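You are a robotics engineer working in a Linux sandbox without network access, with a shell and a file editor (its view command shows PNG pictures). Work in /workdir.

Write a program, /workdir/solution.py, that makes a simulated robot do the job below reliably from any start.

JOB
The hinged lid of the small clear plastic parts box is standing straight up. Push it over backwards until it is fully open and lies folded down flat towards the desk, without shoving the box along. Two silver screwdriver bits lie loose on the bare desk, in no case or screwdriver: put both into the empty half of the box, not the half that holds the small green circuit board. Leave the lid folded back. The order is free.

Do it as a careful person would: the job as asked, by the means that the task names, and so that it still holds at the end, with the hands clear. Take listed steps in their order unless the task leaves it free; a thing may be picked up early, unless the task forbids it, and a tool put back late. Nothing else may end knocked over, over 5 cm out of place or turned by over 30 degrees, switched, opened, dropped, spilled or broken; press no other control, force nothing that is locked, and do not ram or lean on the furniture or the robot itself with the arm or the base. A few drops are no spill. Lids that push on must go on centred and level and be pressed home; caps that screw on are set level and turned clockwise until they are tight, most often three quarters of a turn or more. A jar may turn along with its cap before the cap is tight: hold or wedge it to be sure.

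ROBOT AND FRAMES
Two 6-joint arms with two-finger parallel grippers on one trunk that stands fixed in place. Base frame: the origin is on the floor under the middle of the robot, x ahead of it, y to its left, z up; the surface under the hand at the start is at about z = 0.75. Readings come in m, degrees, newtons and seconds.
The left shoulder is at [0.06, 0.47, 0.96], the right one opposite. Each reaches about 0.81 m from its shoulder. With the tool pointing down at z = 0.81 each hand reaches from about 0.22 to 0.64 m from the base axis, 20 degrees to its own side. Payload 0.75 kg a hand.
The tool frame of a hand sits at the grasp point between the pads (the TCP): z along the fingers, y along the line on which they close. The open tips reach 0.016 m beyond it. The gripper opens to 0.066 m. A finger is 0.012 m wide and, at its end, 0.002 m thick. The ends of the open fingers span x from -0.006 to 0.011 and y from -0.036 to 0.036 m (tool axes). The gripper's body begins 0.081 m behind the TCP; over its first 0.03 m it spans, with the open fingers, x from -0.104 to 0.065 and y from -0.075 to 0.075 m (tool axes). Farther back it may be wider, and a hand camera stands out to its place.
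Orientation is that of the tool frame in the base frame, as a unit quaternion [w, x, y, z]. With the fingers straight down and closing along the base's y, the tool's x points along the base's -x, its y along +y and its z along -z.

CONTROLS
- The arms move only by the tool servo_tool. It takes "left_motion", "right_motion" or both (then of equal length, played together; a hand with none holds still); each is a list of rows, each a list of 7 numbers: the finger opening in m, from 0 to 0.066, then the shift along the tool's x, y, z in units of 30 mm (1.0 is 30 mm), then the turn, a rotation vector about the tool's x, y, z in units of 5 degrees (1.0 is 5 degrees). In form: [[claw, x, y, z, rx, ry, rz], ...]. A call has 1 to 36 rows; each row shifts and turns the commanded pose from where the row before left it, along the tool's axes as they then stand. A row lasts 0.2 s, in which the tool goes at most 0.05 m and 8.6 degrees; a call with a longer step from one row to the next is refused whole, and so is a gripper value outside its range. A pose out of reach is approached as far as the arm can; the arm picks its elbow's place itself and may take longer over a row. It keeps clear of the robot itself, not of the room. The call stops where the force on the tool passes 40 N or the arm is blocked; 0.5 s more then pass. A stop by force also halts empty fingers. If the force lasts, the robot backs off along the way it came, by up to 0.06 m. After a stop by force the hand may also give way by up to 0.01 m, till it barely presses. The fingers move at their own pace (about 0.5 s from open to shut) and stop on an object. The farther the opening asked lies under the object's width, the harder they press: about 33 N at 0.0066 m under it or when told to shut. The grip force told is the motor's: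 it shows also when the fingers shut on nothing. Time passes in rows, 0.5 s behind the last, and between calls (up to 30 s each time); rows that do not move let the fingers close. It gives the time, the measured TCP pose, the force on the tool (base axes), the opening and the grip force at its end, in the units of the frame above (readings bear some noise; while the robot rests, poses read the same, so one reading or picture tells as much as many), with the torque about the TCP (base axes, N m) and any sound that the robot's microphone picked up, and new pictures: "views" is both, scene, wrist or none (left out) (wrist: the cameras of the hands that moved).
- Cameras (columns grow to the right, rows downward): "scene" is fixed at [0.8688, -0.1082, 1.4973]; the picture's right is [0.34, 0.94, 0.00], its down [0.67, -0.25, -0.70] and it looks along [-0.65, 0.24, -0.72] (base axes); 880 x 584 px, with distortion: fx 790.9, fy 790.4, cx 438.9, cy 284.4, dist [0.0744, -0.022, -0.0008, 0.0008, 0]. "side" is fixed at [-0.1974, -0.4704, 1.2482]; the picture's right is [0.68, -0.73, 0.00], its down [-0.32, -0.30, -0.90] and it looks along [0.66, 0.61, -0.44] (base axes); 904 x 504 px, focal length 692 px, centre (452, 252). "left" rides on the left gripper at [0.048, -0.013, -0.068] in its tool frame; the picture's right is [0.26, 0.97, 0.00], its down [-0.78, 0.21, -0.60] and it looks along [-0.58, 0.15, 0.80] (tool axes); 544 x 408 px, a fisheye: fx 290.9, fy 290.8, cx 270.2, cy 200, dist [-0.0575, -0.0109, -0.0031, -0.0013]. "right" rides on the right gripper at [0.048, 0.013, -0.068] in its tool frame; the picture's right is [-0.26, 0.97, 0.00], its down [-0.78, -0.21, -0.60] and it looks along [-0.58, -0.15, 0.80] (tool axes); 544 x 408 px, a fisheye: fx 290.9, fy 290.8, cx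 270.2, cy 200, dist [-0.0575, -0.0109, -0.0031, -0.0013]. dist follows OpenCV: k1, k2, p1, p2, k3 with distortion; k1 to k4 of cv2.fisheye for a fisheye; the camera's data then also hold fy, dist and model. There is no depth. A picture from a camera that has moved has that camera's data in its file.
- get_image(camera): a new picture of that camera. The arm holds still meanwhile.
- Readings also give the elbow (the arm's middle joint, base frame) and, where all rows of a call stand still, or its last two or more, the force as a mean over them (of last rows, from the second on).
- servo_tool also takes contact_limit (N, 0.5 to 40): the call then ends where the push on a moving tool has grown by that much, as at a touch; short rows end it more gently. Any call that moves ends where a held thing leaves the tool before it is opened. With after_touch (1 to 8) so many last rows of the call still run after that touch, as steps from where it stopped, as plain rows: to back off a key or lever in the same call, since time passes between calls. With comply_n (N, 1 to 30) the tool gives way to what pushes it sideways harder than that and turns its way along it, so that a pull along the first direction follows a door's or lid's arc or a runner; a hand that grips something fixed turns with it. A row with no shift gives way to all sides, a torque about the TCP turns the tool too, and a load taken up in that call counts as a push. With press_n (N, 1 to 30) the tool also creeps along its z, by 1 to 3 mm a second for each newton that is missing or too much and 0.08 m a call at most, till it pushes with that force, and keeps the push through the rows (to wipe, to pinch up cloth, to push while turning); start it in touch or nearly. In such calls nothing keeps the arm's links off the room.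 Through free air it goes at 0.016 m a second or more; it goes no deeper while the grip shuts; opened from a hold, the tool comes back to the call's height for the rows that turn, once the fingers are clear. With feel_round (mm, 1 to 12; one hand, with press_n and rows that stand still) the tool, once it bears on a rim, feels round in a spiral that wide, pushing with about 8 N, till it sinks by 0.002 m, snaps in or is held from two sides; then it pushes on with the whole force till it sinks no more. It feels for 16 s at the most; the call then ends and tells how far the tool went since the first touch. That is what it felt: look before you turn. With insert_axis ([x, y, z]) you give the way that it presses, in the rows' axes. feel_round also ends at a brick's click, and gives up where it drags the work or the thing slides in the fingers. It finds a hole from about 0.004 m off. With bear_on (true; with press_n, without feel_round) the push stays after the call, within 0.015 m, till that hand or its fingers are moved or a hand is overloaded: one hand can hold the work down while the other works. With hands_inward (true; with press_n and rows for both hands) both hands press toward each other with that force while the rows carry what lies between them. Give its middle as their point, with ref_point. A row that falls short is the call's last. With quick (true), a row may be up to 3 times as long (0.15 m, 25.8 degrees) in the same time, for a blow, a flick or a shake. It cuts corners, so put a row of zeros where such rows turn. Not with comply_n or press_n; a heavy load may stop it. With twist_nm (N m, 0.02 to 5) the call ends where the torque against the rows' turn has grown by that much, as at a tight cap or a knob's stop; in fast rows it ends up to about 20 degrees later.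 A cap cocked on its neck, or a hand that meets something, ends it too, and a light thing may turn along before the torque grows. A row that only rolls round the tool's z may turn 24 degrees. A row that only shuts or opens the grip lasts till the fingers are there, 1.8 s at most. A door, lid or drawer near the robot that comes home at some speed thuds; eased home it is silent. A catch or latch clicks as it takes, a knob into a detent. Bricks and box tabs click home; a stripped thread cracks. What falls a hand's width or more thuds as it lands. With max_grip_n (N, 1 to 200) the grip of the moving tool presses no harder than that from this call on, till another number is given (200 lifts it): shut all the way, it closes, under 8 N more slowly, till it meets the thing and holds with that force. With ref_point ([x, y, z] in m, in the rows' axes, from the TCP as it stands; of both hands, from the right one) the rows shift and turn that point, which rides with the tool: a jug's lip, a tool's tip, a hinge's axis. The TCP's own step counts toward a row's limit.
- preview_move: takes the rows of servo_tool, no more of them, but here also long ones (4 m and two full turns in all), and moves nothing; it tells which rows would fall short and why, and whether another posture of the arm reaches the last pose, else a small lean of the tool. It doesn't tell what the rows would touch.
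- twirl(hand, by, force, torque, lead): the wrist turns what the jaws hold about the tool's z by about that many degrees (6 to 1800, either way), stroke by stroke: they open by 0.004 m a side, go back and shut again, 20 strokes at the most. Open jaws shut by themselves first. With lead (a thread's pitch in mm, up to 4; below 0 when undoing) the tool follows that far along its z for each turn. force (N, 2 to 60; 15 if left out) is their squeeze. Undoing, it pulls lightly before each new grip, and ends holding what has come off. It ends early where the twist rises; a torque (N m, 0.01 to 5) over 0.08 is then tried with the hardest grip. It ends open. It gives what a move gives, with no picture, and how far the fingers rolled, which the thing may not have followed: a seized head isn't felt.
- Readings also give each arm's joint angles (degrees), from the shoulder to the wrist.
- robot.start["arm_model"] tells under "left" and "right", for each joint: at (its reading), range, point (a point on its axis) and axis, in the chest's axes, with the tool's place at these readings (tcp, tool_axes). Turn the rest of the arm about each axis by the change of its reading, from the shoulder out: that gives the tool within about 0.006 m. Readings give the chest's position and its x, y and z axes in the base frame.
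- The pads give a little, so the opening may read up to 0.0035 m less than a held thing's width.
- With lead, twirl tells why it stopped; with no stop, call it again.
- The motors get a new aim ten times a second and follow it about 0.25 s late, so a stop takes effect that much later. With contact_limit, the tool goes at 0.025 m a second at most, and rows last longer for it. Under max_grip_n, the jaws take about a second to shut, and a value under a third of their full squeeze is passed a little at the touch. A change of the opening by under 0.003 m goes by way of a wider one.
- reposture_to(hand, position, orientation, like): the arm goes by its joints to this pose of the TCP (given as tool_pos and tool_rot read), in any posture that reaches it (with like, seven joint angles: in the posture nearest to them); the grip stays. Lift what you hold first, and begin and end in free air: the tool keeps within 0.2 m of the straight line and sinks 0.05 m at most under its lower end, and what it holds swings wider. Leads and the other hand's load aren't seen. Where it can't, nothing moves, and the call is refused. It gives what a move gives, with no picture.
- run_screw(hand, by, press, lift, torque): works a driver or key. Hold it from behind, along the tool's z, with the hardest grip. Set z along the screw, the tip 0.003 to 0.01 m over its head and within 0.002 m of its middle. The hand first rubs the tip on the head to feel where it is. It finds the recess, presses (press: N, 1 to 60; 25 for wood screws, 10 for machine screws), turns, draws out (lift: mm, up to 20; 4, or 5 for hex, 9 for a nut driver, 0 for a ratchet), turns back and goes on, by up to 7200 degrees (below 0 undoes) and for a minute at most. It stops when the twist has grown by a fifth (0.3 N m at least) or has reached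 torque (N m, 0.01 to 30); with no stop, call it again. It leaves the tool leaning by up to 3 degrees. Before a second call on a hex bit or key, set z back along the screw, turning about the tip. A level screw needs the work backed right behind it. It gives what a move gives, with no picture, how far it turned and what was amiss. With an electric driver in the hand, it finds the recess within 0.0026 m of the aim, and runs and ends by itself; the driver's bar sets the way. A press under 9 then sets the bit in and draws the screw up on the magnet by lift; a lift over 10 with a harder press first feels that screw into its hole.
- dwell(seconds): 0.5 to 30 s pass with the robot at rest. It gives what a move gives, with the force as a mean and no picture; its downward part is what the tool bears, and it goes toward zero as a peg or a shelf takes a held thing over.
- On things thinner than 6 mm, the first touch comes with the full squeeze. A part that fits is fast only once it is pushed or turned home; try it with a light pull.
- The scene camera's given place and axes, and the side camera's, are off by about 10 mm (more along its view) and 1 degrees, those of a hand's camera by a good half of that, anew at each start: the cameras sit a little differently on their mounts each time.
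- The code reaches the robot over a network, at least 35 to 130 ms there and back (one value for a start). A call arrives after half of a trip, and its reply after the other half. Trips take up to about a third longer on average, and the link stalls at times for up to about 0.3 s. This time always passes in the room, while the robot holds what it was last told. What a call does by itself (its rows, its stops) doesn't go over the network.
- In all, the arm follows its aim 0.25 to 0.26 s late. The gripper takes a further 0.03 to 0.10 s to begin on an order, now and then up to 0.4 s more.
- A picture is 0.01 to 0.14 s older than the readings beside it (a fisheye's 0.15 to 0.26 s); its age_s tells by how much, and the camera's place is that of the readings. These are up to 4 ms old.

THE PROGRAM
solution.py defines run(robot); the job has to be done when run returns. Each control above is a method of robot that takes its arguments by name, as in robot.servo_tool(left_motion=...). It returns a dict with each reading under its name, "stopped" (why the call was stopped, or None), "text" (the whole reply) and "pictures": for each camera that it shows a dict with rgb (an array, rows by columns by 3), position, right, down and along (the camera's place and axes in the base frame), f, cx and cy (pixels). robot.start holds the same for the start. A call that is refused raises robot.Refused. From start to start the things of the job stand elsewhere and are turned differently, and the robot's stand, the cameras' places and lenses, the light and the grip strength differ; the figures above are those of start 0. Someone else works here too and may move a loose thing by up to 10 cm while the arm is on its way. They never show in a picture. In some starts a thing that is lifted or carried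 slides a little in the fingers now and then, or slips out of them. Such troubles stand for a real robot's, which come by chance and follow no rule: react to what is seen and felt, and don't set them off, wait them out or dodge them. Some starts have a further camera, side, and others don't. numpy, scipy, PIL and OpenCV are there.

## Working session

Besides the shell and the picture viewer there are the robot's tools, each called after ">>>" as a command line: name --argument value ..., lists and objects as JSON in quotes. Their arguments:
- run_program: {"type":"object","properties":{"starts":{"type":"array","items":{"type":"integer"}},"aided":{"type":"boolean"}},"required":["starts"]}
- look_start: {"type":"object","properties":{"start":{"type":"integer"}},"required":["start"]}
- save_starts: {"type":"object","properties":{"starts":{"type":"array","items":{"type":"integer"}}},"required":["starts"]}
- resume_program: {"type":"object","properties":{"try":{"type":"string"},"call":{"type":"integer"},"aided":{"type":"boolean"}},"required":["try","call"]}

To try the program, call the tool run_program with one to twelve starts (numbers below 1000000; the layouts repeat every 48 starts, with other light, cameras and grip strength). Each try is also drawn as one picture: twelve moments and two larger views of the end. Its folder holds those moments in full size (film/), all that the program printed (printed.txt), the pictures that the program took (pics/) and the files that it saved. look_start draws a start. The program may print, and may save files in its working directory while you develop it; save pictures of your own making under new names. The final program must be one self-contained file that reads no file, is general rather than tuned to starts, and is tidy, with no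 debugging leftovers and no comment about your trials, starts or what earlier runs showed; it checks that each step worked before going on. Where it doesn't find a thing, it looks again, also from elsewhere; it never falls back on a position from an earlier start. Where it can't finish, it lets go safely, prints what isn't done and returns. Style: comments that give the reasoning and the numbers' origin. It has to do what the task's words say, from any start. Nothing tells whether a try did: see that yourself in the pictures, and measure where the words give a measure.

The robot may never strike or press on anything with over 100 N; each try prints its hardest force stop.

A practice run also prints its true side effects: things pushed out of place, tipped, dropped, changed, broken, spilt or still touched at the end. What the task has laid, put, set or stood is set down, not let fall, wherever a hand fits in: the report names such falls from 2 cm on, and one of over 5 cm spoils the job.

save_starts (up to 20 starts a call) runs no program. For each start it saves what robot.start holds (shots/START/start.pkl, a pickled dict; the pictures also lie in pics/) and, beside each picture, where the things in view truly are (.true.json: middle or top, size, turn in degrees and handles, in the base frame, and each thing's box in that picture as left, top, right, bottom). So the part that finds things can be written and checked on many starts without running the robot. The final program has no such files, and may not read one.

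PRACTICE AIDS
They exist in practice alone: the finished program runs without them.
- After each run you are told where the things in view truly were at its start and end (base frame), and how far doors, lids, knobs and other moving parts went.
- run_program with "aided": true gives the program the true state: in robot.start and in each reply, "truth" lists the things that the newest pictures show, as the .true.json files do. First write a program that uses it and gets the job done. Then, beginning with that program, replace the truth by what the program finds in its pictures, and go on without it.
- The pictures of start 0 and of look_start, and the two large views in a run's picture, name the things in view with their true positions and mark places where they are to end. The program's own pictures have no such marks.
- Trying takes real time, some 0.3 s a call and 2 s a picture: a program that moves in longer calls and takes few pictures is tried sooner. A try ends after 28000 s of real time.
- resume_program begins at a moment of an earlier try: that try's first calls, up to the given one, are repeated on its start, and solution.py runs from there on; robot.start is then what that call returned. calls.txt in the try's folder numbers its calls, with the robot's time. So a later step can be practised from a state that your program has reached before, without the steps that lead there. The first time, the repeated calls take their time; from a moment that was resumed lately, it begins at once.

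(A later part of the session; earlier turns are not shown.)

>>> run_program --starts '[607543,474730,38691,572895,657389,265825,233985,419753,107276,526774,478768,953415]'

```text
start 607543: the program ran to its end; ended at 199 s after 146 calls; force stops 0; side effects: none; picture: runs/030_start607543/film.png
truly, at the start (base frame, m): clear parts box lid middle [0.31, -0.054, 0.811], turned to 94.0 degrees (shut 0.0, open 170.0); 1.8 mm flat bit middle [0.299, -0.177, 0.752], turned -60.0 degrees; clear parts box top [0.334, -0.099, 0.752], turned -7.0 degrees; 1.8 mm cross bit middle [0.506, 0.254, 0.752], turned 174.0 degrees; soldering station middle [0.335, -0.3, 0.796], turned 90.0 degrees; temperature dial middle [0.403, -0.28, 0.775], turned to -0.0 degrees (shut -60.0, open 60.0); clear parts box middle [0.304, -0.095, 0.761], turned -7.0 degrees; soldering station power button middle [0.395, -0.331, 0.783], slid to -0.0 (shut 0.0, open 0.002); soldering iron middle [0.528, -0.223, 0.787], turned -90.0 degrees; front right second propeller blade middle [0.396, 0.232, 0.821], turned to -0.0 degrees (shut 0.0, open 360.0); soldering iron stand middle [0.521, -0.222, 0.777], turned -90.0 degrees; spare motor board middle [0.274, -0.09, 0.755], turned 83.0 degrees; rear right second propeller blade middle [0.263, 0.214, 0.8], turned to -0.0 degrees (shut 0.0, open 360.0); front right motor middle [0.388, 0.262, 0.815], turned to 0.0 degrees (shut 0.0, open 360.0); rear right first propeller blade middle [0.289, 0.248, 0.8], turned to 0.0 degrees (shut 0.0, open 360.0); soldering iron lead middle [0.548, -0.189, 0.755]
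truly, at the end (base frame, m): clear parts box lid middle [0.314, -0.019, 0.78], turned to 170.0 degrees (shut 0.0, open 170.0); 1.8 mm flat bit middle [0.326, -0.104, 0.754], turned 174.0 degrees; clear parts box top [0.333, -0.099, 0.752], turned -8.0 degrees; 1.8 mm cross bit middle [0.347, -0.102, 0.754], turned -5.0 degrees; front left second propeller blade middle [0.359, 0.409, 0.821], turned to 0.0 degrees (shut 0.0, open 360.0); front left first propeller blade middle [0.36, 0.419, 0.819], turned to 0.0 degrees (shut 0.0, open 360.0); front left motor middle [0.371, 0.438, 0.814], turned to -0.0 degrees (shut 0.0, open 360.0); front left drone arm middle [0.367, 0.424, 0.8], turned to 0.0 degrees (shut 0.0, open 100.0); camera drone middle [0.337, 0.344, 0.789], turned -87.0 degrees; soldering station middle [0.335, -0.3, 0.796], turned 90.0 degrees; front right motor middle [0.388, 0.262, 0.815], turned to 0.0 degrees (shut 0.0, open 360.0); front right first propeller blade middle [0.413, 0.27, 0.821], turned to -0.0 degrees (shut 0.0, open 360.0); rear left first propeller blade middle [0.253, 0.402, 0.799], turned to 0.0 degrees (shut 0.0, open 360.0); soldering station plug middle [0.372, -0.51, 0.835], turned 180.0 degrees; drone camera middle [0.401, 0.354, 0.791], turned to 0.0 degrees (shut 0.0, open -85.0); front right drone arm middle [0.382, 0.276, 0.801], turned to 0.0 degrees (shut 0.0, open 100.0)
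truly, parts that move: clear parts box lid turns from 0 (shut) to 170 (open) degrees: 94 at the start, 94 to 170 on the way, 170 at the end; temperature dial turns from -60 (shut) to 60 (open) degrees: -0 at the start, -0 to -0 on the way, -0 at the end; soldering station power button slides from 0 (shut) to 2 (open) mm: -0 at the start, -0 to -0 on the way, -0 at the end; front right second propeller blade turns from 0 (shut) to 360 (open) degrees: -0 at the start, -0 to -0 on the way, -0 at the end; rear right second propeller blade turns from 0 (shut) to 360 (open) degrees: -0 at the start, -0 to -0 on the way, -0 at the end; front right motor turns from 0 (shut) to 360 (open) degrees: 0 at the start, 0 to 0 on the way, 0 at the end; rear right first propeller blade turns from 0 (shut) to 360 (open) degrees: 0 at the start, 0 to 0 on the way, 0 at the end; front right first propeller blade turns from 0 (shut) to 360 (open) degrees: -0 at the start, -0 to -0 on the way, -0 at the end
Done: the lid lies flat and both bits are in the box.

start 474730: the program ran to its end; ended at 328 s after 230 calls; force stops 0; side effects: none; picture: runs/030_start474730/film.png
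truly, at the start (base frame, m): clear parts box lid middle [0.371, -0.148, 0.811], turned to 95.0 degrees (shut 0.0, open 170.0); 1.8 mm flat bit middle [0.349, -0.227, 0.752], turned -60.0 degrees; clear parts box top [0.329, -0.119, 0.752], turned -159.0 degrees; 1.8 mm cross bit middle [0.556, 0.204, 0.752], turned 174.0 degrees; soldering station middle [0.385, -0.35, 0.796], turned 90.0 degrees; rear right second propeller blade middle [0.313, 0.164, 0.8], turned to -0.0 degrees (shut 0.0, open 360.0); temperature dial middle [0.453, -0.33, 0.775], turned to -0.0 degrees (shut -60.0, open 60.0); soldering station power button middle [0.444, -0.381, 0.783], slid to -0.0 (shut 0.0, open 0.002); front right second propeller blade middle [0.446, 0.182, 0.821], turned to -0.0 degrees (shut 0.0, open 360.0); rear right first propeller blade middle [0.339, 0.198, 0.8], turned to 0.0 degrees (shut 0.0, open 360.0); pry tool middle [0.411, 0.112, 0.771], turned -90.0 degrees; tool roll pocket flap middle [0.377, 0.041, 0.758], turned to -0.0 degrees (shut 150.0, open 0.0); rear right motor middle [0.312, 0.197, 0.794], turned to 0.0 degrees (shut 0.0, open 360.0); front right motor middle [0.438, 0.212, 0.815], turned to 0.0 degrees (shut 0.0, open 360.0); battery door middle [0.341, 0.157, 0.76], turned to -0.0 degrees (shut 75.0, open 0.0); front right first propeller blade middle [0.463, 0.22, 0.821], turned to -0.0 degrees (shut 0.0, open 360.0)
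truly, at the end (base frame, m): clear parts box lid middle [0.38, -0.182, 0.78], turned to 170.0 degrees (shut 0.0, open 170.0); 1.8 mm flat bit middle [0.342, -0.134, 0.754], turned -163.0 degrees; clear parts box top [0.325, -0.122, 0.752], turned -159.0 degrees; 1.8 mm cross bit middle [0.327, -0.136, 0.754], turned 29.0 degrees; front left second propeller blade middle [0.409, 0.359, 0.821], turned to 0.0 degrees (shut 0.0, open 360.0); front left first propeller blade middle [0.41, 0.369, 0.819], turned to 0.0 degrees (shut 0.0, open 360.0); rear left first propeller blade middle [0.303, 0.352, 0.799], turned to 0.0 degrees (shut 0.0, open 360.0); chipped propeller blade middle [0.283, 0.348, 0.8], turned to -0.0 degrees (shut 0.0, open 360.0); front left motor middle [0.421, 0.388, 0.814], turned to -0.0 degrees (shut 0.0, open 360.0); rear left motor middle [0.292, 0.377, 0.793], turned to 0.0 degrees (shut 0.0, open 360.0); soldering station middle [0.385, -0.35, 0.796], turned 90.0 degrees; rear left drone arm middle [0.307, 0.359, 0.784], turned to 0.0 degrees (shut 0.0, open 100.0); front left drone arm middle [0.417, 0.374, 0.8], turned to 0.0 degrees (shut 0.0, open 100.0); camera drone middle [0.387, 0.294, 0.789], turned -87.0 degrees; 4.8 mm nut driver bit middle [0.302, 0.325, 0.767], turned -89.0 degrees; 5 mm nut driver bit middle [0.301, 0.316, 0.767], turned -89.0 degrees
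truly, parts that move: clear parts box lid turns from 0 (shut) to 170 (open) degrees: 95 at the start, 66 to 170 on the way, 170 at the end; rear right second propeller blade turns from 0 (shut) to 360 (open) degrees: -0 at the start, -0 to -0 on the way, -0 at the end; temperature dial turns from -60 (shut) to 60 (open) degrees: -0 at the start, -0 to -0 on the way, -0 at the end; soldering station power button slides from 0 (shut) to 2 (open) mm: -0 at the start, -0 to -0 on the way, -0 at the end; front right second propeller blade turns from 0 (shut) to 360 (open) degrees: -0 at the start, -0 to -0 on the way, -0 at the end; rear right first propeller blade turns from 0 (shut) to 360 (open) degrees: 0 at the start, 0 to 0 on the way, 0 at the end; tool roll pocket flap turns from 150 (shut) to 0 (open) degrees: -0 at the start, -0 to -0 on the way, -0 at the end; rear right motor turns from 0 (shut) to 360 (open) degrees: 0 at the start, 0 to 0 on the way, 0 at the end
Done: the lid lies flat and both bits are in the box.

start 38691: the program ran to its end; ended at 229 s after 162 calls; force stops 0; side effects: none; picture: runs/030_start38691/film.png
truly, at the start (base frame, m): clear parts box lid middle [0.425, -0.037, 0.811], turned to 94.8 degrees (shut 0.0, open 170.0); 1.8 mm flat bit middle [0.349, -0.177, 0.752], turned -60.0 degrees; clear parts box top [0.469, -0.011, 0.752], turned 85.0 degrees; 1.8 mm cross bit middle [0.556, 0.254, 0.752], turned 174.0 degrees; rear right second propeller blade middle [0.313, 0.214, 0.8], turned to -0.0 degrees (shut 0.0, open 360.0); rear right first propeller blade middle [0.339, 0.248, 0.8], turned to 0.0 degrees (shut 0.0, open 360.0); front right second propeller blade middle [0.446, 0.232,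 0.821], turned to -0.0 degrees (shut 0.0, open 360.0); rear right motor middle [0.312, 0.247, 0.794], turned to 0.0 degrees (shut 0.0, open 360.0); front right motor middle [0.438, 0.262, 0.815], turned to 0.0 degrees (shut 0.0, open 360.0); pry tool middle [0.411, 0.162, 0.771], turned -90.0 degrees; rear right drone arm middle [0.323, 0.269, 0.785], turned to 0.0 degrees (shut 0.0, open 100.0); battery door middle [0.341, 0.207, 0.76], turned to -0.0 degrees (shut 75.0, open 0.0); tool roll pocket flap middle [0.377, 0.091, 0.758], turned to -0.0 degrees (shut 150.0, open 0.0); front right first propeller blade middle [0.463, 0.27, 0.821], turned to -0.0 degrees (shut 0.0, open 360.0); front right drone arm middle [0.432, 0.276, 0.801], turned to 0.0 degrees (shut 0.0, open 100.0); drone top cover middle [0.41, 0.213, 0.766], turned 97.0 degrees
truly, at the end (base frame, m): clear parts box lid middle [0.39, -0.034, 0.78], turned to 170.0 degrees (shut 0.0, open 170.0); 1.8 mm flat bit middle [0.452, 0.0, 0.754], turned -89.0 degrees; clear parts box top [0.469, -0.011, 0.752], turned 85.0 degrees; 1.8 mm cross bit middle [0.468, -0.011, 0.754], turned 83.0 degrees; front left second propeller blade middle [0.409, 0.41, 0.821], turned to 0.0 degrees (shut 0.0, open 360.0); rear left first propeller blade middle [0.302, 0.402, 0.799], turned to 0.0 degrees (shut 0.0, open 360.0); front left first propeller blade middle [0.41, 0.419, 0.819], turned to 0.0 degrees (shut 0.0, open 360.0); chipped propeller blade middle [0.283, 0.398, 0.8], turned to -0.0 degrees (shut 0.0, open 360.0); soldering station middle [0.385, -0.3, 0.796], turned 90.0 degrees; camera drone middle [0.387, 0.345, 0.789], turned -87.0 degrees; rear left motor middle [0.292, 0.427, 0.793], turned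 to 0.0 degrees (shut 0.0, open 360.0); front left motor middle [0.421, 0.438, 0.814], turned to -0.0 degrees (shut 0.0, open 360.0); rear left drone arm middle [0.307, 0.409, 0.784], turned to 0.0 degrees (shut 0.0, open 100.0); front left drone arm middle [0.417, 0.424, 0.8], turned to 0.0 degrees (shut 0.0, open 100.0); rear right first propeller blade middle [0.339, 0.248, 0.8], turned to 0.0 degrees (shut 0.0, open 360.0); 6 mm nut driver bit middle [0.3, 0.357, 0.767], turned -89.0 degrees
truly, parts that move: clear parts box lid turns from 0 (shut) to 170 (open) degrees: 94.8 at the start, 94.8 to 170 on the way, 170 at the end; rear right second propeller blade turns from 0 (shut) to 360 (open) degrees: -0 at the start, -0 to -0 on the way, -0 at the end; rear right first propeller blade turns from 0 (shut) to 360 (open) degrees: 0 at the start, 0 to 0 on the way, 0 at the end; front right second propeller blade turns from 0 (shut) to 360 (open) degrees: -0 at the start, -0 to -0 on the way, -0 at the end; rear right motor turns from 0 (shut) to 360 (open) degrees: 0 at the start, 0 to 0 on the way, 0 at the end; front right motor turns from 0 (shut) to 360 (open) degrees: 0 at the start, 0 to 0 on the way, 0 at the end; rear right drone arm turns from 0 (shut) to 100 (open) degrees: 0 at the start, 0 to 0 on the way, 0 at the end; battery door turns from 75 (shut) to 0 (open) degrees: -0 at the start, -0 to -0 on the way, -0 at the end
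Done: the lid lies flat and both bits are in the box.

start 572895: the program ran to its end; ended at 225 s after 165 calls; force stops 0; side effects: none; picture: runs/030_start572895/film.png
truly, at the start (base frame, m): clear parts box lid middle [0.385, 0.042, 0.811], turned to 94.8 degrees (shut 0.0, open 170.0); 1.8 mm flat bit middle [0.349, -0.127, 0.752], turned -60.0 degrees; clear parts box top [0.416, 0.002, 0.752], turned 2.0 degrees; 1.8 mm cross bit middle [0.556, 0.304, 0.752], turned 174.0 degrees; front right second propeller blade middle [0.446, 0.282, 0.821], turned to -0.0 degrees (shut 0.0, open 360.0); rear right second propeller blade middle [0.313, 0.264, 0.8], turned to -0.0 degrees (shut 0.0, open 360.0); rear right first propeller blade middle [0.339, 0.298, 0.8], turned to 0.0 degrees (shut 0.0, open 360.0); front right motor middle [0.438, 0.312, 0.815], turned to 0.0 degrees (shut 0.0, open 360.0); rear right motor middle [0.312, 0.297, 0.794], turned to 0.0 degrees (shut 0.0, open 360.0); front right first propeller blade middle [0.463, 0.32, 0.821], turned to -0.0 degrees (shut 0.0, open 360.0); soldering station middle [0.385, -0.25, 0.796], turned 90.0 degrees; front right drone arm middle [0.432, 0.326, 0.801], turned to 0.0 degrees (shut 0.0, open 100.0); rear right drone arm middle [0.323, 0.319, 0.785], turned to 0.0 degrees (shut 0.0, open 100.0); spare motor board middle [0.355, 0.001, 0.755], turned 92.0 degrees; clear parts box middle [0.386, 0.001, 0.761], turned 2.0 degrees; pry tool middle [0.411, 0.212, 0.771], turned -90.0 degrees
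truly, at the end (base frame, m): clear parts box lid middle [0.385, 0.076, 0.78], turned to 170.0 degrees (shut 0.0, open 170.0); 1.8 mm flat bit middle [0.416, -0.011, 0.754], turned 2.0 degrees; clear parts box top [0.418, 0.002, 0.752], turned 2.0 degrees; 1.8 mm cross bit middle [0.43, 0.019, 0.754], turned -172.0 degrees; rear right first propeller blade middle [0.339, 0.298, 0.8], turned to 0.0 degrees (shut 0.0, open 360.0); soldering station plug middle [0.422, -0.46, 0.835], turned 180.0 degrees; rear right motor middle [0.312, 0.297, 0.794], turned to 0.0 degrees (shut 0.0, open 360.0); rear right drone arm middle [0.323, 0.319, 0.785], turned to 0.0 degrees (shut 0.0, open 100.0); front right motor middle [0.438, 0.312, 0.815], turned to 0.0 degrees (shut 0.0, open 360.0); front left second propeller blade middle [0.409, 0.459, 0.821], turned to 0.0 degrees (shut 0.0, open 360.0); camera drone middle [0.387, 0.394, 0.789], turned -87.0 degrees; rear right second propeller blade middle [0.313, 0.264, 0.8], turned to -0.0 degrees (shut 0.0, open 360.0); rear left first propeller blade middle [0.303, 0.452, 0.799], turned to 0.0 degrees (shut 0.0, open 360.0); chipped propeller blade middle [0.283, 0.448, 0.8], turned to -0.0 degrees (shut 0.0, open 360.0); front right drone arm middle [0.432, 0.326, 0.801], turned to 0.0 degrees (shut 0.0, open 100.0); front right first propeller blade middle [0.463, 0.32, 0.821], turned to -0.0 degrees (shut 0.0, open 360.0)
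truly, parts that move: clear parts box lid turns from 0 (shut) to 170 (open) degrees: 94.8 at the start, 94.8 to 170 on the way, 170 at the end; front right second propeller blade turns from 0 (shut) to 360 (open) degrees: -0 at the start, -0 to -0 on the way, -0 at the end; rear right second propeller blade turns from 0 (shut) to 360 (open) degrees: -0 at the start, -0 to -0 on the way, -0 at the end; rear right first propeller blade turns from 0 (shut) to 360 (open) degrees: 0 at the start, 0 to 0 on the way, 0 at the end; front right motor turns from 0 (shut) to 360 (open) degrees: 0 at the start, 0 to 0 on the way, 0 at the end; rear right motor turns from 0 (shut) to 360 (open) degrees: 0 at the start, 0 to 0 on the way, 0 at the end; front right first propeller blade turns from 0 (shut) to 360 (open) degrees: -0 at the start, -0 to -0 on the way, -0 at the end; front right drone arm turns from 0 (shut) to 100 (open) degrees: 0 at the start, 0 to 0 on the way, 0 at the end
Done: the lid lies flat and both bits are in the box.

start 657389: the program ran to its end; ended at 254 s after 175 calls; force stops 0; side effects: none; picture: runs/030_start657389/film.png
truly, at the start (base frame, m): clear parts box lid middle [0.478, -0.071, 0.811], turned to 94.8 degrees (shut 0.0, open 170.0); 1.8 mm flat bit middle [0.399, -0.227, 0.752], turned -60.0 degrees; clear parts box top [0.507, -0.112, 0.752], turned 0.0 degrees; 1.8 mm cross bit middle [0.606, 0.204, 0.752], turned 174.0 degrees; rear right second propeller blade middle [0.363, 0.164, 0.8], turned to -0.0 degrees (shut 0.0, open 360.0); rear right motor middle [0.362, 0.197, 0.794], turned to 0.0 degrees (shut 0.0, open 360.0); rear right first propeller blade middle [0.389, 0.198, 0.8], turned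 to 0.0 degrees (shut 0.0, open 360.0); rear right drone arm middle [0.373, 0.219, 0.785], turned to 0.0 degrees (shut 0.0, open 100.0); battery door middle [0.391, 0.157, 0.76], turned to -0.0 degrees (shut 75.0, open 0.0); front right second propeller blade middle [0.496, 0.182, 0.821], turned to -0.0 degrees (shut 0.0, open 360.0); front right motor middle [0.488, 0.212, 0.815], turned to 0.0 degrees (shut 0.0, open 360.0); 3.2 mm nut driver bit middle [0.348, 0.263, 0.767], turned -89.0 degrees; 4 mm nut driver bit middle [0.348, 0.272, 0.767], turned -89.0 degrees; front right drone arm middle [0.482, 0.226, 0.801], turned to 0.0 degrees (shut 0.0, open 100.0); pry tool middle [0.461, 0.112, 0.771], turned -90.0 degrees; steel case opener middle [0.41, 0.201, 0.754], turned -90.0 degrees
truly, at the end (base frame, m): clear parts box lid middle [0.479, -0.036, 0.78], turned to 170.0 degrees (shut 0.0, open 170.0); 1.8 mm flat bit middle [0.505, -0.114, 0.754], turned 180.0 degrees; clear parts box top [0.509, -0.112, 0.752], turned 0.0 degrees; 1.8 mm cross bit middle [0.517, -0.117, 0.754], turned -180.0 degrees; chipped propeller blade middle [0.333, 0.348, 0.8], turned to -0.0 degrees (shut 0.0, open 360.0); rear left first propeller blade middle [0.352, 0.352, 0.799], turned to 0.0 degrees (shut 0.0, open 360.0); rear left motor middle [0.342, 0.377, 0.793], turned to 0.0 degrees (shut 0.0, open 360.0); rear left drone arm middle [0.357, 0.359, 0.784], turned to 0.0 degrees (shut 0.0, open 100.0); front left second propeller blade middle [0.459, 0.36, 0.821], turned to 0.0 degrees (shut 0.0, open 360.0); front left first propeller blade middle [0.46, 0.369, 0.819], turned to 0.0 degrees (shut 0.0, open 360.0); soldering station middle [0.435, -0.35, 0.796],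 turned 90.0 degrees; 4.8 mm nut driver bit middle [0.352, 0.325, 0.767], turned -89.0 degrees; front left motor middle [0.471, 0.388, 0.814], turned to -0.0 degrees (shut 0.0, open 360.0); 5 mm nut driver bit middle [0.351, 0.316, 0.767], turned -89.0 degrees; 6 mm nut driver bit middle [0.35, 0.307, 0.767], turned -89.0 degrees; 5.5 mm nut driver bit middle [0.351, 0.298, 0.767], turned -89.0 degrees
truly, parts that move: clear parts box lid turns from 0 (shut) to 170 (open) degrees: 94.8 at the start, 94.8 to 170 on the way, 170 at the end; rear right second propeller blade turns from 0 (shut) to 360 (open) degrees: -0 at the start, -0 to -0 on the way, -0 at the end; rear right motor turns from 0 (shut) to 360 (open) degrees: 0 at the start, 0 to 0 on the way, 0 at the end; rear right first propeller blade turns from 0 (shut) to 360 (open) degrees: 0 at the start, 0 to 0 on the way, 0 at the end; rear right drone arm turns from 0 (shut) to 100 (open) degrees: 0 at the start, 0 to 0 on the way, 0 at the end; battery door turns from 75 (shut) to 0 (open) degrees: -0 at the start, -0 to -0 on the way, -0 at the end; front right second propeller blade turns from 0 (shut) to 360 (open) degrees: -0 at the start, -0 to -0 on the way, -0 at the end; front right motor turns from 0 (shut) to 360 (open) degrees: 0 at the start, 0 to 0 on the way, 0 at the end
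Done: the lid lies flat and both bits are in the box.

start 265825: the program ran to its end; ended at 314 s after 213 calls; force stops 0; side effects: none; picture: runs/030_start265825/film.png
truly, at the start (base frame, m): clear parts box lid middle [0.393, -0.148, 0.811], turned to 94.8 degrees (shut 0.0, open 170.0); 1.8 mm flat bit middle [0.349, -0.177, 0.752], turned -60.0 degrees; clear parts box top [0.362, -0.108, 0.752], turned -178.0 degrees; 1.8 mm cross bit middle [0.556, 0.254, 0.752], turned 174.0 degrees; soldering station plug middle [0.422, -0.51, 0.835], turned 180.0 degrees; soldering station middle [0.385, -0.3, 0.796], turned 90.0 degrees; soldering station power button middle [0.445, -0.331, 0.783], slid to -0.0 (shut 0.0, open 0.002); fume fan plug middle [0.518, -0.51, 0.835], turned 180.0 degrees; temperature dial middle [0.453, -0.28, 0.775], turned to -0.0 degrees (shut -60.0, open 60.0); rear right second propeller blade middle [0.313, 0.214, 0.8], turned to -0.0 degrees (shut 0.0, open 360.0); soldering station cord middle [0.403, -0.44, 0.762]; tool roll pocket flap middle [0.377, 0.091, 0.758], turned to -0.0 degrees (shut 150.0, open 0.0); rear right first propeller blade middle [0.339, 0.248, 0.8], turned to 0.0 degrees (shut 0.0, open 360.0); rear right motor middle [0.312, 0.247, 0.794], turned to 0.0 degrees (shut 0.0, open 360.0); brass wool pot middle [0.562, -0.34, 0.767], turned -90.0 degrees; pry tool middle [0.411, 0.162, 0.771], turned -90.0 degrees
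truly, at the end (base frame, m): clear parts box lid middle [0.4, -0.184, 0.78], turned to 170.0 degrees (shut 0.0, open 170.0); 1.8 mm flat bit middle [0.368, -0.119, 0.754], turned 4.0 degrees; clear parts box top [0.366, -0.109, 0.752], turned -177.0 degrees; 1.8 mm cross bit middle [0.358, -0.13, 0.754], turned 14.0 degrees; front left second propeller blade middle [0.409, 0.409, 0.821], turned to 0.0 degrees (shut 0.0, open 360.0); front left first propeller blade middle [0.41, 0.419, 0.819], turned to 0.0 degrees (shut 0.0, open 360.0); rear left first propeller blade middle [0.303, 0.402, 0.799], turned to 0.0 degrees (shut 0.0, open 360.0); chipped propeller blade middle [0.283, 0.398, 0.8], turned to -0.0 degrees (shut 0.0, open 360.0); front left motor middle [0.421, 0.438, 0.814], turned to -0.0 degrees (shut 0.0, open 360.0); camera drone middle [0.387, 0.344, 0.789], turned -87.0 degrees; rear left motor middle [0.292, 0.427, 0.793], turned to 0.0 degrees (shut 0.0, open 360.0); soldering station middle [0.385, -0.3, 0.796], turned 90.0 degrees; rear left drone arm middle [0.307, 0.409, 0.784], turned to 0.0 degrees (shut 0.0, open 100.0); front left drone arm middle [0.417, 0.424, 0.8], turned to 0.0 degrees (shut 0.0, open 100.0); 6 mm nut driver bit middle [0.3, 0.357, 0.767], turned -89.0 degrees; 5 mm nut driver bit middle [0.301, 0.366, 0.767], turned -89.0 degrees
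truly, parts that move: clear parts box lid turns from 0 (shut) to 170 (open) degrees: 94.8 at the start, 63.4 to 170 on the way, 170 at the end; soldering station power button slides from 0 (shut) to 2 (open) mm: -0 at the start, -0 to -0 on the way, -0 at the end; temperature dial turns from -60 (shut) to 60 (open) degrees: -0 at the start, -0 to -0 on the way, -0 at the end; rear right second propeller blade turns from 0 (shut) to 360 (open) degrees: -0 at the start, -0 to -0 on the way, -0 at the end; tool roll pocket flap turns from 150 (shut) to 0 (open) degrees: -0 at the start, -0 to -0 on the way, -0 at the end; rear right first propeller blade turns from 0 (shut) to 360 (open) degrees: 0 at the start, 0 to 0 on the way, 0 at the end; rear right motor turns from 0 (shut) to 360 (open) degrees: 0 at the start, 0 to 0 on the way, 0 at the end; rear right drone arm turns from 0 (shut) to 100 (open) degrees: 0 at the start, 0 to 0 on the way, 0 at the end
Done: the lid lies flat and both bits are in the box.

start 233985: the program ran to its end; ended at 198 s after 139 calls; force stops 0; side effects: none; picture: runs/030_start233985/film.png
truly, at the start (base frame, m): clear parts box lid middle [0.495, 0.019, 0.811], turned to 94.8 degrees (shut 0.0, open 170.0); 1.8 mm flat bit middle [0.349, -0.127, 0.752], turned -60.0 degrees; clear parts box top [0.521, -0.025, 0.752], turned -5.0 degrees; 1.8 mm cross bit middle [0.556, 0.304, 0.752], turned 174.0 degrees; front right second propeller blade middle [0.446, 0.282, 0.821], turned to -0.0 degrees (shut 0.0, open 360.0); rear right second propeller blade middle [0.313, 0.264, 0.8], turned to -0.0 degrees (shut 0.0, open 360.0); rear right first propeller blade middle [0.339, 0.298, 0.8], turned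 to 0.0 degrees (shut 0.0, open 360.0); front right motor middle [0.438, 0.312, 0.815], turned to 0.0 degrees (shut 0.0, open 360.0); rear right motor middle [0.312, 0.297, 0.794], turned to 0.0 degrees (shut 0.0, open 360.0); front right first propeller blade middle [0.463, 0.32, 0.821], turned to -0.0 degrees (shut 0.0, open 360.0); pry tool middle [0.411, 0.212, 0.771], turned -90.0 degrees; front right drone arm middle [0.432, 0.326, 0.801], turned to 0.0 degrees (shut 0.0, open 100.0); rear right drone arm middle [0.323, 0.319, 0.785], turned to 0.0 degrees (shut 0.0, open 100.0); battery door middle [0.341, 0.257, 0.76], turned to -0.0 degrees (shut 75.0, open 0.0); drone top cover middle [0.411, 0.263, 0.766], turned 97.0 degrees; tool roll pocket flap middle [0.377, 0.141, 0.758], turned to -0.0 degrees (shut 150.0, open 0.0)
truly, at the end (base frame, m): clear parts box lid middle [0.494, 0.054, 0.78], turned to 170.0 degrees (shut 0.0, open 170.0); 1.8 mm flat bit middle [0.528, -0.019, 0.754], turned -6.0 degrees; clear parts box top [0.517, -0.025, 0.752], turned -5.0 degrees; 1.8 mm cross bit middle [0.538, -0.007, 0.754], turned -166.0 degrees; soldering station plug middle [0.422, -0.46, 0.835], turned 180.0 degrees; rear right first propeller blade middle [0.339, 0.298, 0.8], turned to 0.0 degrees (shut 0.0, open 360.0); rear right motor middle [0.312, 0.297, 0.794], turned to 0.0 degrees (shut 0.0, open 360.0); rear right drone arm middle [0.323, 0.319, 0.785], turned to 0.0 degrees (shut 0.0, open 100.0); front right motor middle [0.438, 0.312, 0.815], turned to 0.0 degrees (shut 0.0, open 360.0); front left second propeller blade middle [0.409, 0.459, 0.821], turned to 0.0 degrees (shut 0.0, open 360.0); camera drone middle [0.387, 0.394, 0.789],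 turned -87.0 degrees; rear right second propeller blade middle [0.313, 0.264, 0.8], turned to -0.0 degrees (shut 0.0, open 360.0); rear left first propeller blade middle [0.303, 0.452, 0.799], turned to 0.0 degrees (shut 0.0, open 360.0); chipped propeller blade middle [0.283, 0.448, 0.8], turned to -0.0 degrees (shut 0.0, open 360.0); front right drone arm middle [0.432, 0.326, 0.801], turned to 0.0 degrees (shut 0.0, open 100.0); front left first propeller blade middle [0.41, 0.469, 0.819], turned to 0.0 degrees (shut 0.0, open 360.0)
truly, parts that move: clear parts box lid turns from 0 (shut) to 170 (open) degrees: 94.8 at the start, 94.8 to 170 on the way, 170 at the end; front right second propeller blade turns from 0 (shut) to 360 (open) degrees: -0 at the start, -0 to -0 on the way, -0 at the end; rear right second propeller blade turns from 0 (shut) to 360 (open) degrees: -0 at the start, -0 to -0 on the way, -0 at the end; rear right first propeller blade turns from 0 (shut) to 360 (open) degrees: 0 at the start, 0 to 0 on the way, 0 at the end; front right motor turns from 0 (shut) to 360 (open) degrees: 0 at the start, 0 to 0 on the way, 0 at the end; rear right motor turns from 0 (shut) to 360 (open) degrees: 0 at the start, 0 to 0 on the way, 0 at the end; front right first propeller blade turns from 0 (shut) to 360 (open) degrees: -0 at the start, -0 to -0 on the way, -0 at the end; front right drone arm turns from 0 (shut) to 100 (open) degrees: 0 at the start, 0 to 0 on the way, 0 at the end
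Done: the lid lies flat and both bits are in the box.

start 419753: the program ran to its end; ended at 204 s after 138 calls; force stops 0; side effects: none; picture: runs/030_start419753/film.png
truly, at the start (base frame, m): clear parts box lid middle [0.365, 0.08, 0.811], turned to 94.9 degrees (shut 0.0, open 170.0); 1.8 mm flat bit middle [0.299, -0.127, 0.752], turned -60.0 degrees; clear parts box top [0.393, 0.037, 0.752], turned -2.0 degrees; 1.8 mm cross bit middle [0.506, 0.304, 0.752], turned 174.0 degrees; front right first propeller blade middle [0.413, 0.32, 0.821], turned to -0.0 degrees (shut 0.0, open 360.0); front right second propeller blade middle [0.396, 0.282, 0.821], turned to -0.0 degrees (shut 0.0, open 360.0); front right motor middle [0.388, 0.312, 0.815], turned to 0.0 degrees (shut 0.0, open 360.0); front right drone arm middle [0.382, 0.326, 0.801], turned to 0.0 degrees (shut 0.0, open 100.0); drone camera middle [0.401, 0.404, 0.791], turned to 0.0 degrees (shut 0.0, open -85.0); front left second propeller blade middle [0.359, 0.459, 0.821], turned to 0.0 degrees (shut 0.0, open 360.0); front left first propeller blade middle [0.36, 0.469, 0.819], turned to 0.0 degrees (shut 0.0, open 360.0); drone power button middle [0.324, 0.37, 0.786], slid to -0.0 (shut 0.0, open 0.001); slim screwdriver middle [0.368, 0.331, 0.758], turned -91.0 degrees; rear right first propeller blade middle [0.289, 0.298, 0.8], turned to 0.0 degrees (shut 0.0, open 360.0); camera drone middle [0.337, 0.394, 0.789], turned -87.0 degrees; eject pin middle [0.454, 0.285, 0.751], turned 77.0 degrees
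truly, at the end (base frame, m): clear parts box lid middle [0.369, 0.114, 0.78], turned to 170.0 degrees (shut 0.0, open 170.0); 1.8 mm flat bit middle [0.406, 0.031, 0.754], turned 2.0 degrees; clear parts box top [0.397, 0.037, 0.752], turned -2.0 degrees; 1.8 mm cross bit middle [0.395, 0.037, 0.754], turned 180.0 degrees; soldering station plug middle [0.372, -0.46, 0.835], turned 180.0 degrees; front right motor middle [0.388, 0.312, 0.815], turned to 0.0 degrees (shut 0.0, open 360.0); front right first propeller blade middle [0.413, 0.32, 0.821], turned to -0.0 degrees (shut 0.0, open 360.0); front left second propeller blade middle [0.359, 0.46, 0.821], turned to 0.0 degrees (shut 0.0, open 360.0); front right second propeller blade middle [0.396, 0.282, 0.821], turned to -0.0 degrees (shut 0.0, open 360.0); front right drone arm middle [0.382, 0.326, 0.801], turned to -0.0 degrees (shut 0.0, open 100.0); front left first propeller blade middle [0.36, 0.469, 0.819], turned to 0.0 degrees (shut 0.0, open 360.0); rear right first propeller blade middle [0.289, 0.298, 0.8], turned to 0.0 degrees (shut 0.0, open 360.0); camera drone middle [0.337, 0.395, 0.789], turned -87.0 degrees; drone camera middle [0.401, 0.404, 0.791], turned to 0.0 degrees (shut 0.0, open -85.0); front left motor middle [0.371, 0.488, 0.814], turned to -0.0 degrees (shut 0.0, open 360.0); rear right drone arm middle [0.273, 0.319, 0.785], turned to -0.0 degrees (shut 0.0, open 100.0)
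truly, parts that move: clear parts box lid turns from 0 (shut) to 170 (open) degrees: 94.9 at the start, 94.9 to 170 on the way, 170 at the end; front right first propeller blade turns from 0 (shut) to 360 (open) degrees: -0 at the start, -0 to -0 on the way, -0 at the end; front right second propeller blade turns from 0 (shut) to 360 (open) degrees: -0 at the start, -0 to -0 on the way, -0 at the end; front right motor turns from 0 (shut) to 360 (open) degrees: 0 at the start, 0 to 0 on the way, 0 at the end; front right drone arm turns from 0 (shut) to 100 (open) degrees: 0 at the start, 0 to 0 on the way, -0 at the end; drone camera turns from 0 (shut) to -85 (open) degrees: 0 at the start, 0 to 0 on the way, 0 at the end; front left second propeller blade turns from 0 (shut) to 360 (open) degrees: 0 at the start, 0 to 0 on the way, 0 at the end; front left first propeller blade turns from 0 (shut) to 360 (open) degrees: 0 at the start, 0 to 0 on the way, 0 at the end
Done: the lid lies flat and both bits are in the box.

start 107276: the program ran to its end; ended at 209 s after 142 calls; force stops 0; side effects: none; picture: runs/030_start107276/film.png
truly, at the start (base frame, m): clear parts box lid middle [0.429, -0.078, 0.811], turned to 94.8 degrees (shut 0.0, open 170.0); 1.8 mm flat bit middle [0.349, -0.177, 0.752], turned -60.0 degrees; clear parts box top [0.388, -0.048, 0.752], turned -162.0 degrees; 1.8 mm cross bit middle [0.556, 0.254, 0.752], turned 174.0 degrees; rear right second propeller blade middle [0.313, 0.214, 0.8], turned to -0.0 degrees (shut 0.0, open 360.0); rear right first propeller blade middle [0.339, 0.248, 0.8], turned to 0.0 degrees (shut 0.0, open 360.0); rear right motor middle [0.312, 0.247, 0.794], turned to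 0.0 degrees (shut 0.0, open 360.0); tool roll pocket flap middle [0.377, 0.091, 0.758], turned to -0.0 degrees (shut 150.0, open 0.0); front right second propeller blade middle [0.446, 0.232, 0.821], turned to -0.0 degrees (shut 0.0, open 360.0); pry tool middle [0.411, 0.162, 0.771], turned -90.0 degrees; battery door middle [0.341, 0.207, 0.76], turned to -0.0 degrees (shut 75.0, open 0.0); soldering station middle [0.385, -0.3, 0.796], turned 90.0 degrees; rear right drone arm middle [0.323, 0.269, 0.785], turned to 0.0 degrees (shut 0.0, open 100.0); front right motor middle [0.438, 0.262, 0.815], turned to 0.0 degrees (shut 0.0, open 360.0); drone top cover middle [0.411, 0.213, 0.766], turned 97.0 degrees; small bit case middle [0.458, 0.12, 0.757], turned -61.0 degrees
truly, at the end (base frame, m): clear parts box lid middle [0.441, -0.111, 0.78], turned to 170.0 degrees (shut 0.0, open 170.0); 1.8 mm flat bit middle [0.383, -0.058, 0.754], turned 19.0 degrees; clear parts box top [0.39, -0.048, 0.752], turned -162.0 degrees; 1.8 mm cross bit middle [0.393, -0.061, 0.754], turned 18.0 degrees; front left second propeller blade middle [0.409, 0.409, 0.821], turned to 0.0 degrees (shut 0.0, open 360.0); front left first propeller blade middle [0.41, 0.419, 0.819], turned to 0.0 degrees (shut 0.0, open 360.0); rear left first propeller blade middle [0.303, 0.402, 0.799], turned to 0.0 degrees (shut 0.0, open 360.0); chipped propeller blade middle [0.283, 0.398, 0.8], turned to -0.0 degrees (shut 0.0, open 360.0); front left motor middle [0.421, 0.438, 0.814], turned to -0.0 degrees (shut 0.0, open 360.0); soldering station middle [0.385, -0.3, 0.796], turned 90.0 degrees; camera drone middle [0.387, 0.344, 0.789], turned -87.0 degrees; rear left motor middle [0.292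, 0.427, 0.793], turned to 0.0 degrees (shut 0.0, open 360.0); rear left drone arm middle [0.307, 0.409, 0.784], turned to 0.0 degrees (shut 0.0, open 100.0); front left drone arm middle [0.417, 0.424, 0.8], turned to 0.0 degrees (shut 0.0, open 100.0); 6 mm nut driver bit middle [0.3, 0.357, 0.767], turned -89.0 degrees; 5 mm nut driver bit middle [0.301, 0.366, 0.767], turned -89.0 degrees
truly, parts that move: clear parts box lid turns from 0 (shut) to 170 (open) degrees: 94.8 at the start, 94.8 to 170 on the way, 170 at the end; rear right second propeller blade turns from 0 (shut) to 360 (open) degrees: -0 at the start, -0 to -0 on the way, -0 at the end; rear right first propeller blade turns from 0 (shut) to 360 (open) degrees: 0 at the start, 0 to 0 on the way, 0 at the end; rear right motor turns from 0 (shut) to 360 (open) degrees: 0 at the start, 0 to 0 on the way, 0 at the end; tool roll pocket flap turns from 150 (shut) to 0 (open) degrees: -0 at the start, -0 to -0 on the way, -0 at the end; front right second propeller blade turns from 0 (shut) to 360 (open) degrees: -0 at the start, -0 to -0 on the way, -0 at the end; battery door turns from 75 (shut) to 0 (open) degrees: -0 at the start, -0 to -0 on the way, -0 at the end; rear right drone arm turns from 0 (shut) to 100 (open) degrees: 0 at the start, 0 to 0 on the way, 0 at the end
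Done: the lid lies flat and both bits are in the box.

start 526774: the program ran to its end; ended at 201 s after 138 calls; force stops 0; side effects: none; picture: runs/030_start526774/film.png
truly, at the start (base frame, m): clear parts box lid middle [0.426, -0.034, 0.811], turned to 94.8 degrees (shut 0.0, open 170.0); 1.8 mm flat bit middle [0.349, -0.127, 0.752], turned -60.0 degrees; clear parts box top [0.379, -0.054, 0.752], turned -103.0 degrees; 1.8 mm cross bit middle [0.556, 0.304, 0.752], turned 174.0 degrees; front right second propeller blade middle [0.446, 0.282, 0.821], turned to -0.0 degrees (shut 0.0, open 360.0); rear right second propeller blade middle [0.313, 0.264, 0.8], turned to -0.0 degrees (shut 0.0, open 360.0); rear right first propeller blade middle [0.339, 0.298, 0.8], turned to 0.0 degrees (shut 0.0, open 360.0); front right motor middle [0.438, 0.312, 0.815], turned to 0.0 degrees (shut 0.0, open 360.0); pry tool middle [0.411, 0.212, 0.771], turned -90.0 degrees; rear right motor middle [0.312, 0.297, 0.794], turned to 0.0 degrees (shut 0.0, open 360.0); front right first propeller blade middle [0.463, 0.32, 0.821], turned to -0.0 degrees (shut 0.0, open 360.0); tool roll pocket flap middle [0.377, 0.141, 0.758], turned to -0.0 degrees (shut 150.0, open 0.0); front right drone arm middle [0.432, 0.326, 0.801], turned to 0.0 degrees (shut 0.0, open 100.0); battery door middle [0.341, 0.257, 0.76], turned to -0.0 degrees (shut 75.0, open 0.0); drone top cover middle [0.411, 0.263, 0.766], turned 97.0 degrees; rear right drone arm middle [0.323, 0.319, 0.785], turned to 0.0 degrees (shut 0.0, open 100.0)
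truly, at the end (base frame, m): clear parts box lid middle [0.46, -0.041, 0.78], turned to 170.0 degrees (shut 0.0, open 170.0); 1.8 mm flat bit middle [0.376, -0.047, 0.754], turned -101.0 degrees; clear parts box top [0.379, -0.054, 0.752], turned -102.0 degrees; 1.8 mm cross bit middle [0.375, -0.062, 0.754], turned -102.0 degrees; soldering station plug middle [0.422, -0.46, 0.835], turned 180.0 degrees; rear right first propeller blade middle [0.339, 0.298, 0.8], turned to 0.0 degrees (shut 0.0, open 360.0); rear right motor middle [0.312, 0.297, 0.794], turned to 0.0 degrees (shut 0.0, open 360.0); rear right drone arm middle [0.323, 0.319, 0.785], turned to 0.0 degrees (shut 0.0, open 100.0); front right motor middle [0.438, 0.312, 0.815], turned to 0.0 degrees (shut 0.0, open 360.0); rear right second propeller blade middle [0.313, 0.264, 0.8], turned to -0.0 degrees (shut 0.0, open 360.0); front left second propeller blade middle [0.409, 0.459, 0.821], turned to 0.0 degrees (shut 0.0, open 360.0); camera drone middle [0.387, 0.394, 0.789], turned -87.0 degrees; rear left first propeller blade middle [0.303, 0.452, 0.799], turned to 0.0 degrees (shut 0.0, open 360.0); chipped propeller blade middle [0.283, 0.448, 0.8], turned to -0.0 degrees (shut 0.0, open 360.0); front right drone arm middle [0.432, 0.326, 0.801], turned to 0.0 degrees (shut 0.0, open 100.0); front right second propeller blade middle [0.446, 0.282, 0.821], turned to -0.0 degrees (shut 0.0, open 360.0)
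truly, parts that move: clear parts box lid turns from 0 (shut) to 170 (open) degrees: 94.8 at the start, 94.8 to 170 on the way, 170 at the end; front right second propeller blade turns from 0 (shut) to 360 (open) degrees: -0 at the start, -0 to -0 on the way, -0 at the end; rear right second propeller blade turns from 0 (shut) to 360 (open) degrees: -0 at the start, -0 to -0 on the way, -0 at the end; rear right first propeller blade turns from 0 (shut) to 360 (open) degrees: 0 at the start, 0 to 0 on the way, 0 at the end; front right motor turns from 0 (shut) to 360 (open) degrees: 0 at the start, 0 to 0 on the way, 0 at the end; rear right motor turns from 0 (shut) to 360 (open) degrees: 0 at the start, 0 to 0 on the way, 0 at the end; front right first propeller blade turns from 0 (shut) to 360 (open) degrees: -0 at the start, -0 to -0 on the way, -0 at the end; tool roll pocket flap turns from 150 (shut) to 0 (open) degrees: -0 at the start, -0 to -0 on the way, -0 at the end
Done: the lid lies flat and both bits are in the box.

start 478768: the program ran to its end; ended at 197 s after 138 calls; force stops 0; side effects: none; picture: runs/030_start478768/film.png
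truly, at the start (base frame, m): clear parts box lid middle [0.425, -0.065, 0.811], turned to 94.8 degrees (shut 0.0, open 170.0); 1.8 mm flat bit middle [0.349, -0.177, 0.752], turned -60.0 degrees; clear parts box top [0.394, -0.025, 0.752], turned -178.0 degrees; 1.8 mm cross bit middle [0.556, 0.254, 0.752], turned 174.0 degrees; soldering station middle [0.385, -0.3, 0.796], turned 90.0 degrees; rear right second propeller blade middle [0.313, 0.214, 0.8], turned to -0.0 degrees (shut 0.0, open 360.0); soldering station power button middle [0.445, -0.331, 0.783], slid to -0.0 (shut 0.0, open 0.002); temperature dial middle [0.453, -0.28, 0.775], turned to -0.0 degrees (shut -60.0, open 60.0); rear right first propeller blade middle [0.339, 0.248, 0.8], turned to 0.0 degrees (shut 0.0, open 360.0); front right second propeller blade middle [0.446, 0.232, 0.821], turned to -0.0 degrees (shut 0.0, open 360.0); rear right motor middle [0.312, 0.247, 0.794], turned to 0.0 degrees (shut 0.0, open 360.0); front right motor middle [0.438, 0.262, 0.815], turned to 0.0 degrees (shut 0.0, open 360.0); pry tool middle [0.411, 0.162, 0.771], turned -90.0 degrees; rear right drone arm middle [0.323, 0.269, 0.785], turned to 0.0 degrees (shut 0.0, open 100.0); battery door middle [0.341, 0.207, 0.76], turned to -0.0 degrees (shut 75.0, open 0.0); tool roll pocket flap middle [0.377, 0.091, 0.758], turned to -0.0 degrees (shut 150.0, open 0.0)
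truly, at the end (base frame, m): clear parts box lid middle [0.428, -0.099, 0.78], turned to 170.0 degrees (shut 0.0, open 170.0); 1.8 mm flat bit middle [0.383, -0.039, 0.754], turned 2.0 degrees; clear parts box top [0.395, -0.024, 0.752], turned -178.0 degrees; 1.8 mm cross bit middle [0.403, -0.03, 0.754], turned -177.0 degrees; front left second propeller blade middle [0.409, 0.409, 0.821], turned to 0.0 degrees (shut 0.0, open 360.0); front left first propeller blade middle [0.41, 0.419, 0.819], turned to 0.0 degrees (shut 0.0, open 360.0); rear left first propeller blade middle [0.303, 0.402, 0.799], turned to 0.0 degrees (shut 0.0, open 360.0); chipped propeller blade middle [0.283, 0.398, 0.8], turned to -0.0 degrees (shut 0.0, open 360.0); soldering station middle [0.385, -0.3, 0.796], turned 90.0 degrees; camera drone middle [0.387, 0.344, 0.789], turned -87.0 degrees; rear left motor middle [0.292, 0.427, 0.793], turned to 0.0 degrees (shut 0.0, open 360.0); front left motor middle [0.421, 0.438, 0.814], turned to -0.0 degrees (shut 0.0, open 360.0); rear left drone arm middle [0.307, 0.409, 0.784], turned to 0.0 degrees (shut 0.0, open 100.0); front left drone arm middle [0.417, 0.424, 0.8], turned to 0.0 degrees (shut 0.0, open 100.0); rear right first propeller blade middle [0.339, 0.248, 0.8], turned to 0.0 degrees (shut 0.0, open 360.0); rear right drone arm middle [0.323, 0.269, 0.785], turned to 0.0 degrees (shut 0.0, open 100.0)
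truly, parts that move: clear parts box lid turns from 0 (shut) to 170 (open) degrees: 94.8 at the start, 94.8 to 170 on the way, 170 at the end; rear right second propeller blade turns from 0 (shut) to 360 (open) degrees: -0 at the start, -0 to -0 on the way, -0 at the end; soldering station power button slides from 0 (shut) to 2 (open) mm: -0 at the start, -0 to -0 on the way, -0 at the end; temperature dial turns from -60 (shut) to 60 (open) degrees: -0 at the start, -0 to -0 on the way, -0 at the end; rear right first propeller blade turns from 0 (shut) to 360 (open) degrees: 0 at the start, 0 to 0 on the way, 0 at the end; front right second propeller blade turns from 0 (shut) to 360 (open) degrees: -0 at the start, -0 to -0 on the way, -0 at the end; rear right motor turns from 0 (shut) to 360 (open) degrees: 0 at the start, 0 to 0 on the way, 0 at the end; front right motor turns from 0 (shut) to 360 (open) degrees: 0 at the start, 0 to 0 on the way, 0 at the end
Done: the lid lies flat and both bits are in the box.

start 953415: the program ran to its end; ended at 217 s after 147 calls; force stops 0; side effects: none; picture: runs/030_start953415/film.png
truly, at the start (base frame, m): clear parts box lid middle [0.434, -0.06, 0.811], turned to 94.8 degrees (shut 0.0, open 170.0); 1.8 mm flat bit middle [0.349, -0.177, 0.752], turned -60.0 degrees; clear parts box top [0.467, -0.021, 0.752], turned 105.0 degrees; 1.8 mm cross bit middle [0.556, 0.254, 0.752], turned 174.0 degrees; soldering station middle [0.385, -0.3, 0.796], turned 90.0 degrees; temperature dial middle [0.453, -0.28, 0.775], turned to -0.0 degrees (shut -60.0, open 60.0); spare motor board middle [0.481, -0.08, 0.755], turned -165.0 degrees; clear parts box middle [0.474, -0.05, 0.761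], turned 105.0 degrees; rear right second propeller blade middle [0.313, 0.214, 0.8], turned to -0.0 degrees (shut 0.0, open 360.0); soldering station power button middle [0.445, -0.331, 0.783], slid to -0.0 (shut 0.0, open 0.002); rear right first propeller blade middle [0.339, 0.248, 0.8], turned to 0.0 degrees (shut 0.0, open 360.0); front right second propeller blade middle [0.446, 0.232, 0.821], turned to -0.0 degrees (shut 0.0, open 360.0); rear right motor middle [0.312, 0.247, 0.794], turned to 0.0 degrees (shut 0.0, open 360.0); front right motor middle [0.438, 0.262, 0.815], turned to 0.0 degrees (shut 0.0, open 360.0); soldering iron stand middle [0.571, -0.222, 0.777], turned -90.0 degrees; soldering iron middle [0.578, -0.223, 0.787], turned -90.0 degrees
truly, at the end (base frame, m): clear parts box lid middle [0.4, -0.072, 0.78], turned to 170.0 degrees (shut 0.0, open 170.0); 1.8 mm flat bit middle [0.452, -0.015, 0.754], turned -73.0 degrees; clear parts box top [0.465, -0.023, 0.752], turned 105.0 degrees; 1.8 mm cross bit middle [0.461, -0.036, 0.754], turned 106.0 degrees; front left second propeller blade middle [0.409, 0.409, 0.821], turned to 0.0 degrees (shut 0.0, open 360.0); rear left first propeller blade middle [0.303, 0.402, 0.799], turned to 0.0 degrees (shut 0.0, open 360.0); front left first propeller blade middle [0.41, 0.419, 0.819], turned to 0.0 degrees (shut 0.0, open 360.0); chipped propeller blade middle [0.283, 0.398, 0.8], turned to -0.0 degrees (shut 0.0, open 360.0); soldering station middle [0.385, -0.3, 0.796], turned 90.0 degrees; camera drone middle [0.387, 0.344, 0.789], turned -87.0 degrees; rear left motor middle [0.292, 0.427, 0.793], turned to 0.0 degrees (shut 0.0, open 360.0); rear left drone arm middle [0.307,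 0.409, 0.784], turned to 0.0 degrees (shut 0.0, open 100.0); front left motor middle [0.421, 0.438, 0.814], turned to -0.0 degrees (shut 0.0, open 360.0); drone power button middle [0.374, 0.32, 0.786], slid to -0.0 (shut 0.0, open 0.001); front left drone arm middle [0.417, 0.424, 0.8], turned to 0.0 degrees (shut 0.0, open 100.0); rear right first propeller blade middle [0.339, 0.248, 0.8], turned to 0.0 degrees (shut 0.0, open 360.0)
truly, parts that move: clear parts box lid turns from 0 (shut) to 170 (open) degrees: 94.8 at the start, 94.8 to 170 on the way, 170 at the end; temperature dial turns from -60 (shut) to 60 (open) degrees: -0 at the start, -0 to -0 on the way, -0 at the end; rear right second propeller blade turns from 0 (shut) to 360 (open) degrees: -0 at the start, -0 to -0 on the way, -0 at the end; soldering station power button slides from 0 (shut) to 2 (open) mm: -0 at the start, -0 to -0 on the way, -0 at the end; rear right first propeller blade turns from 0 (shut) to 360 (open) degrees: 0 at the start, 0 to 0 on the way, 0 at the end; front right second propeller blade turns from 0 (shut) to 360 (open) degrees: -0 at the start, -0 to -0 on the way, -0 at the end; rear right motor turns from 0 (shut) to 360 (open) degrees: 0 at the start, 0 to 0 on the way, 0 at the end; front right motor turns from 0 (shut) to 360 (open) degrees: 0 at the start, 0 to 0 on the way, 0 at the end
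Done: the lid lies flat and both bits are in the box.
```

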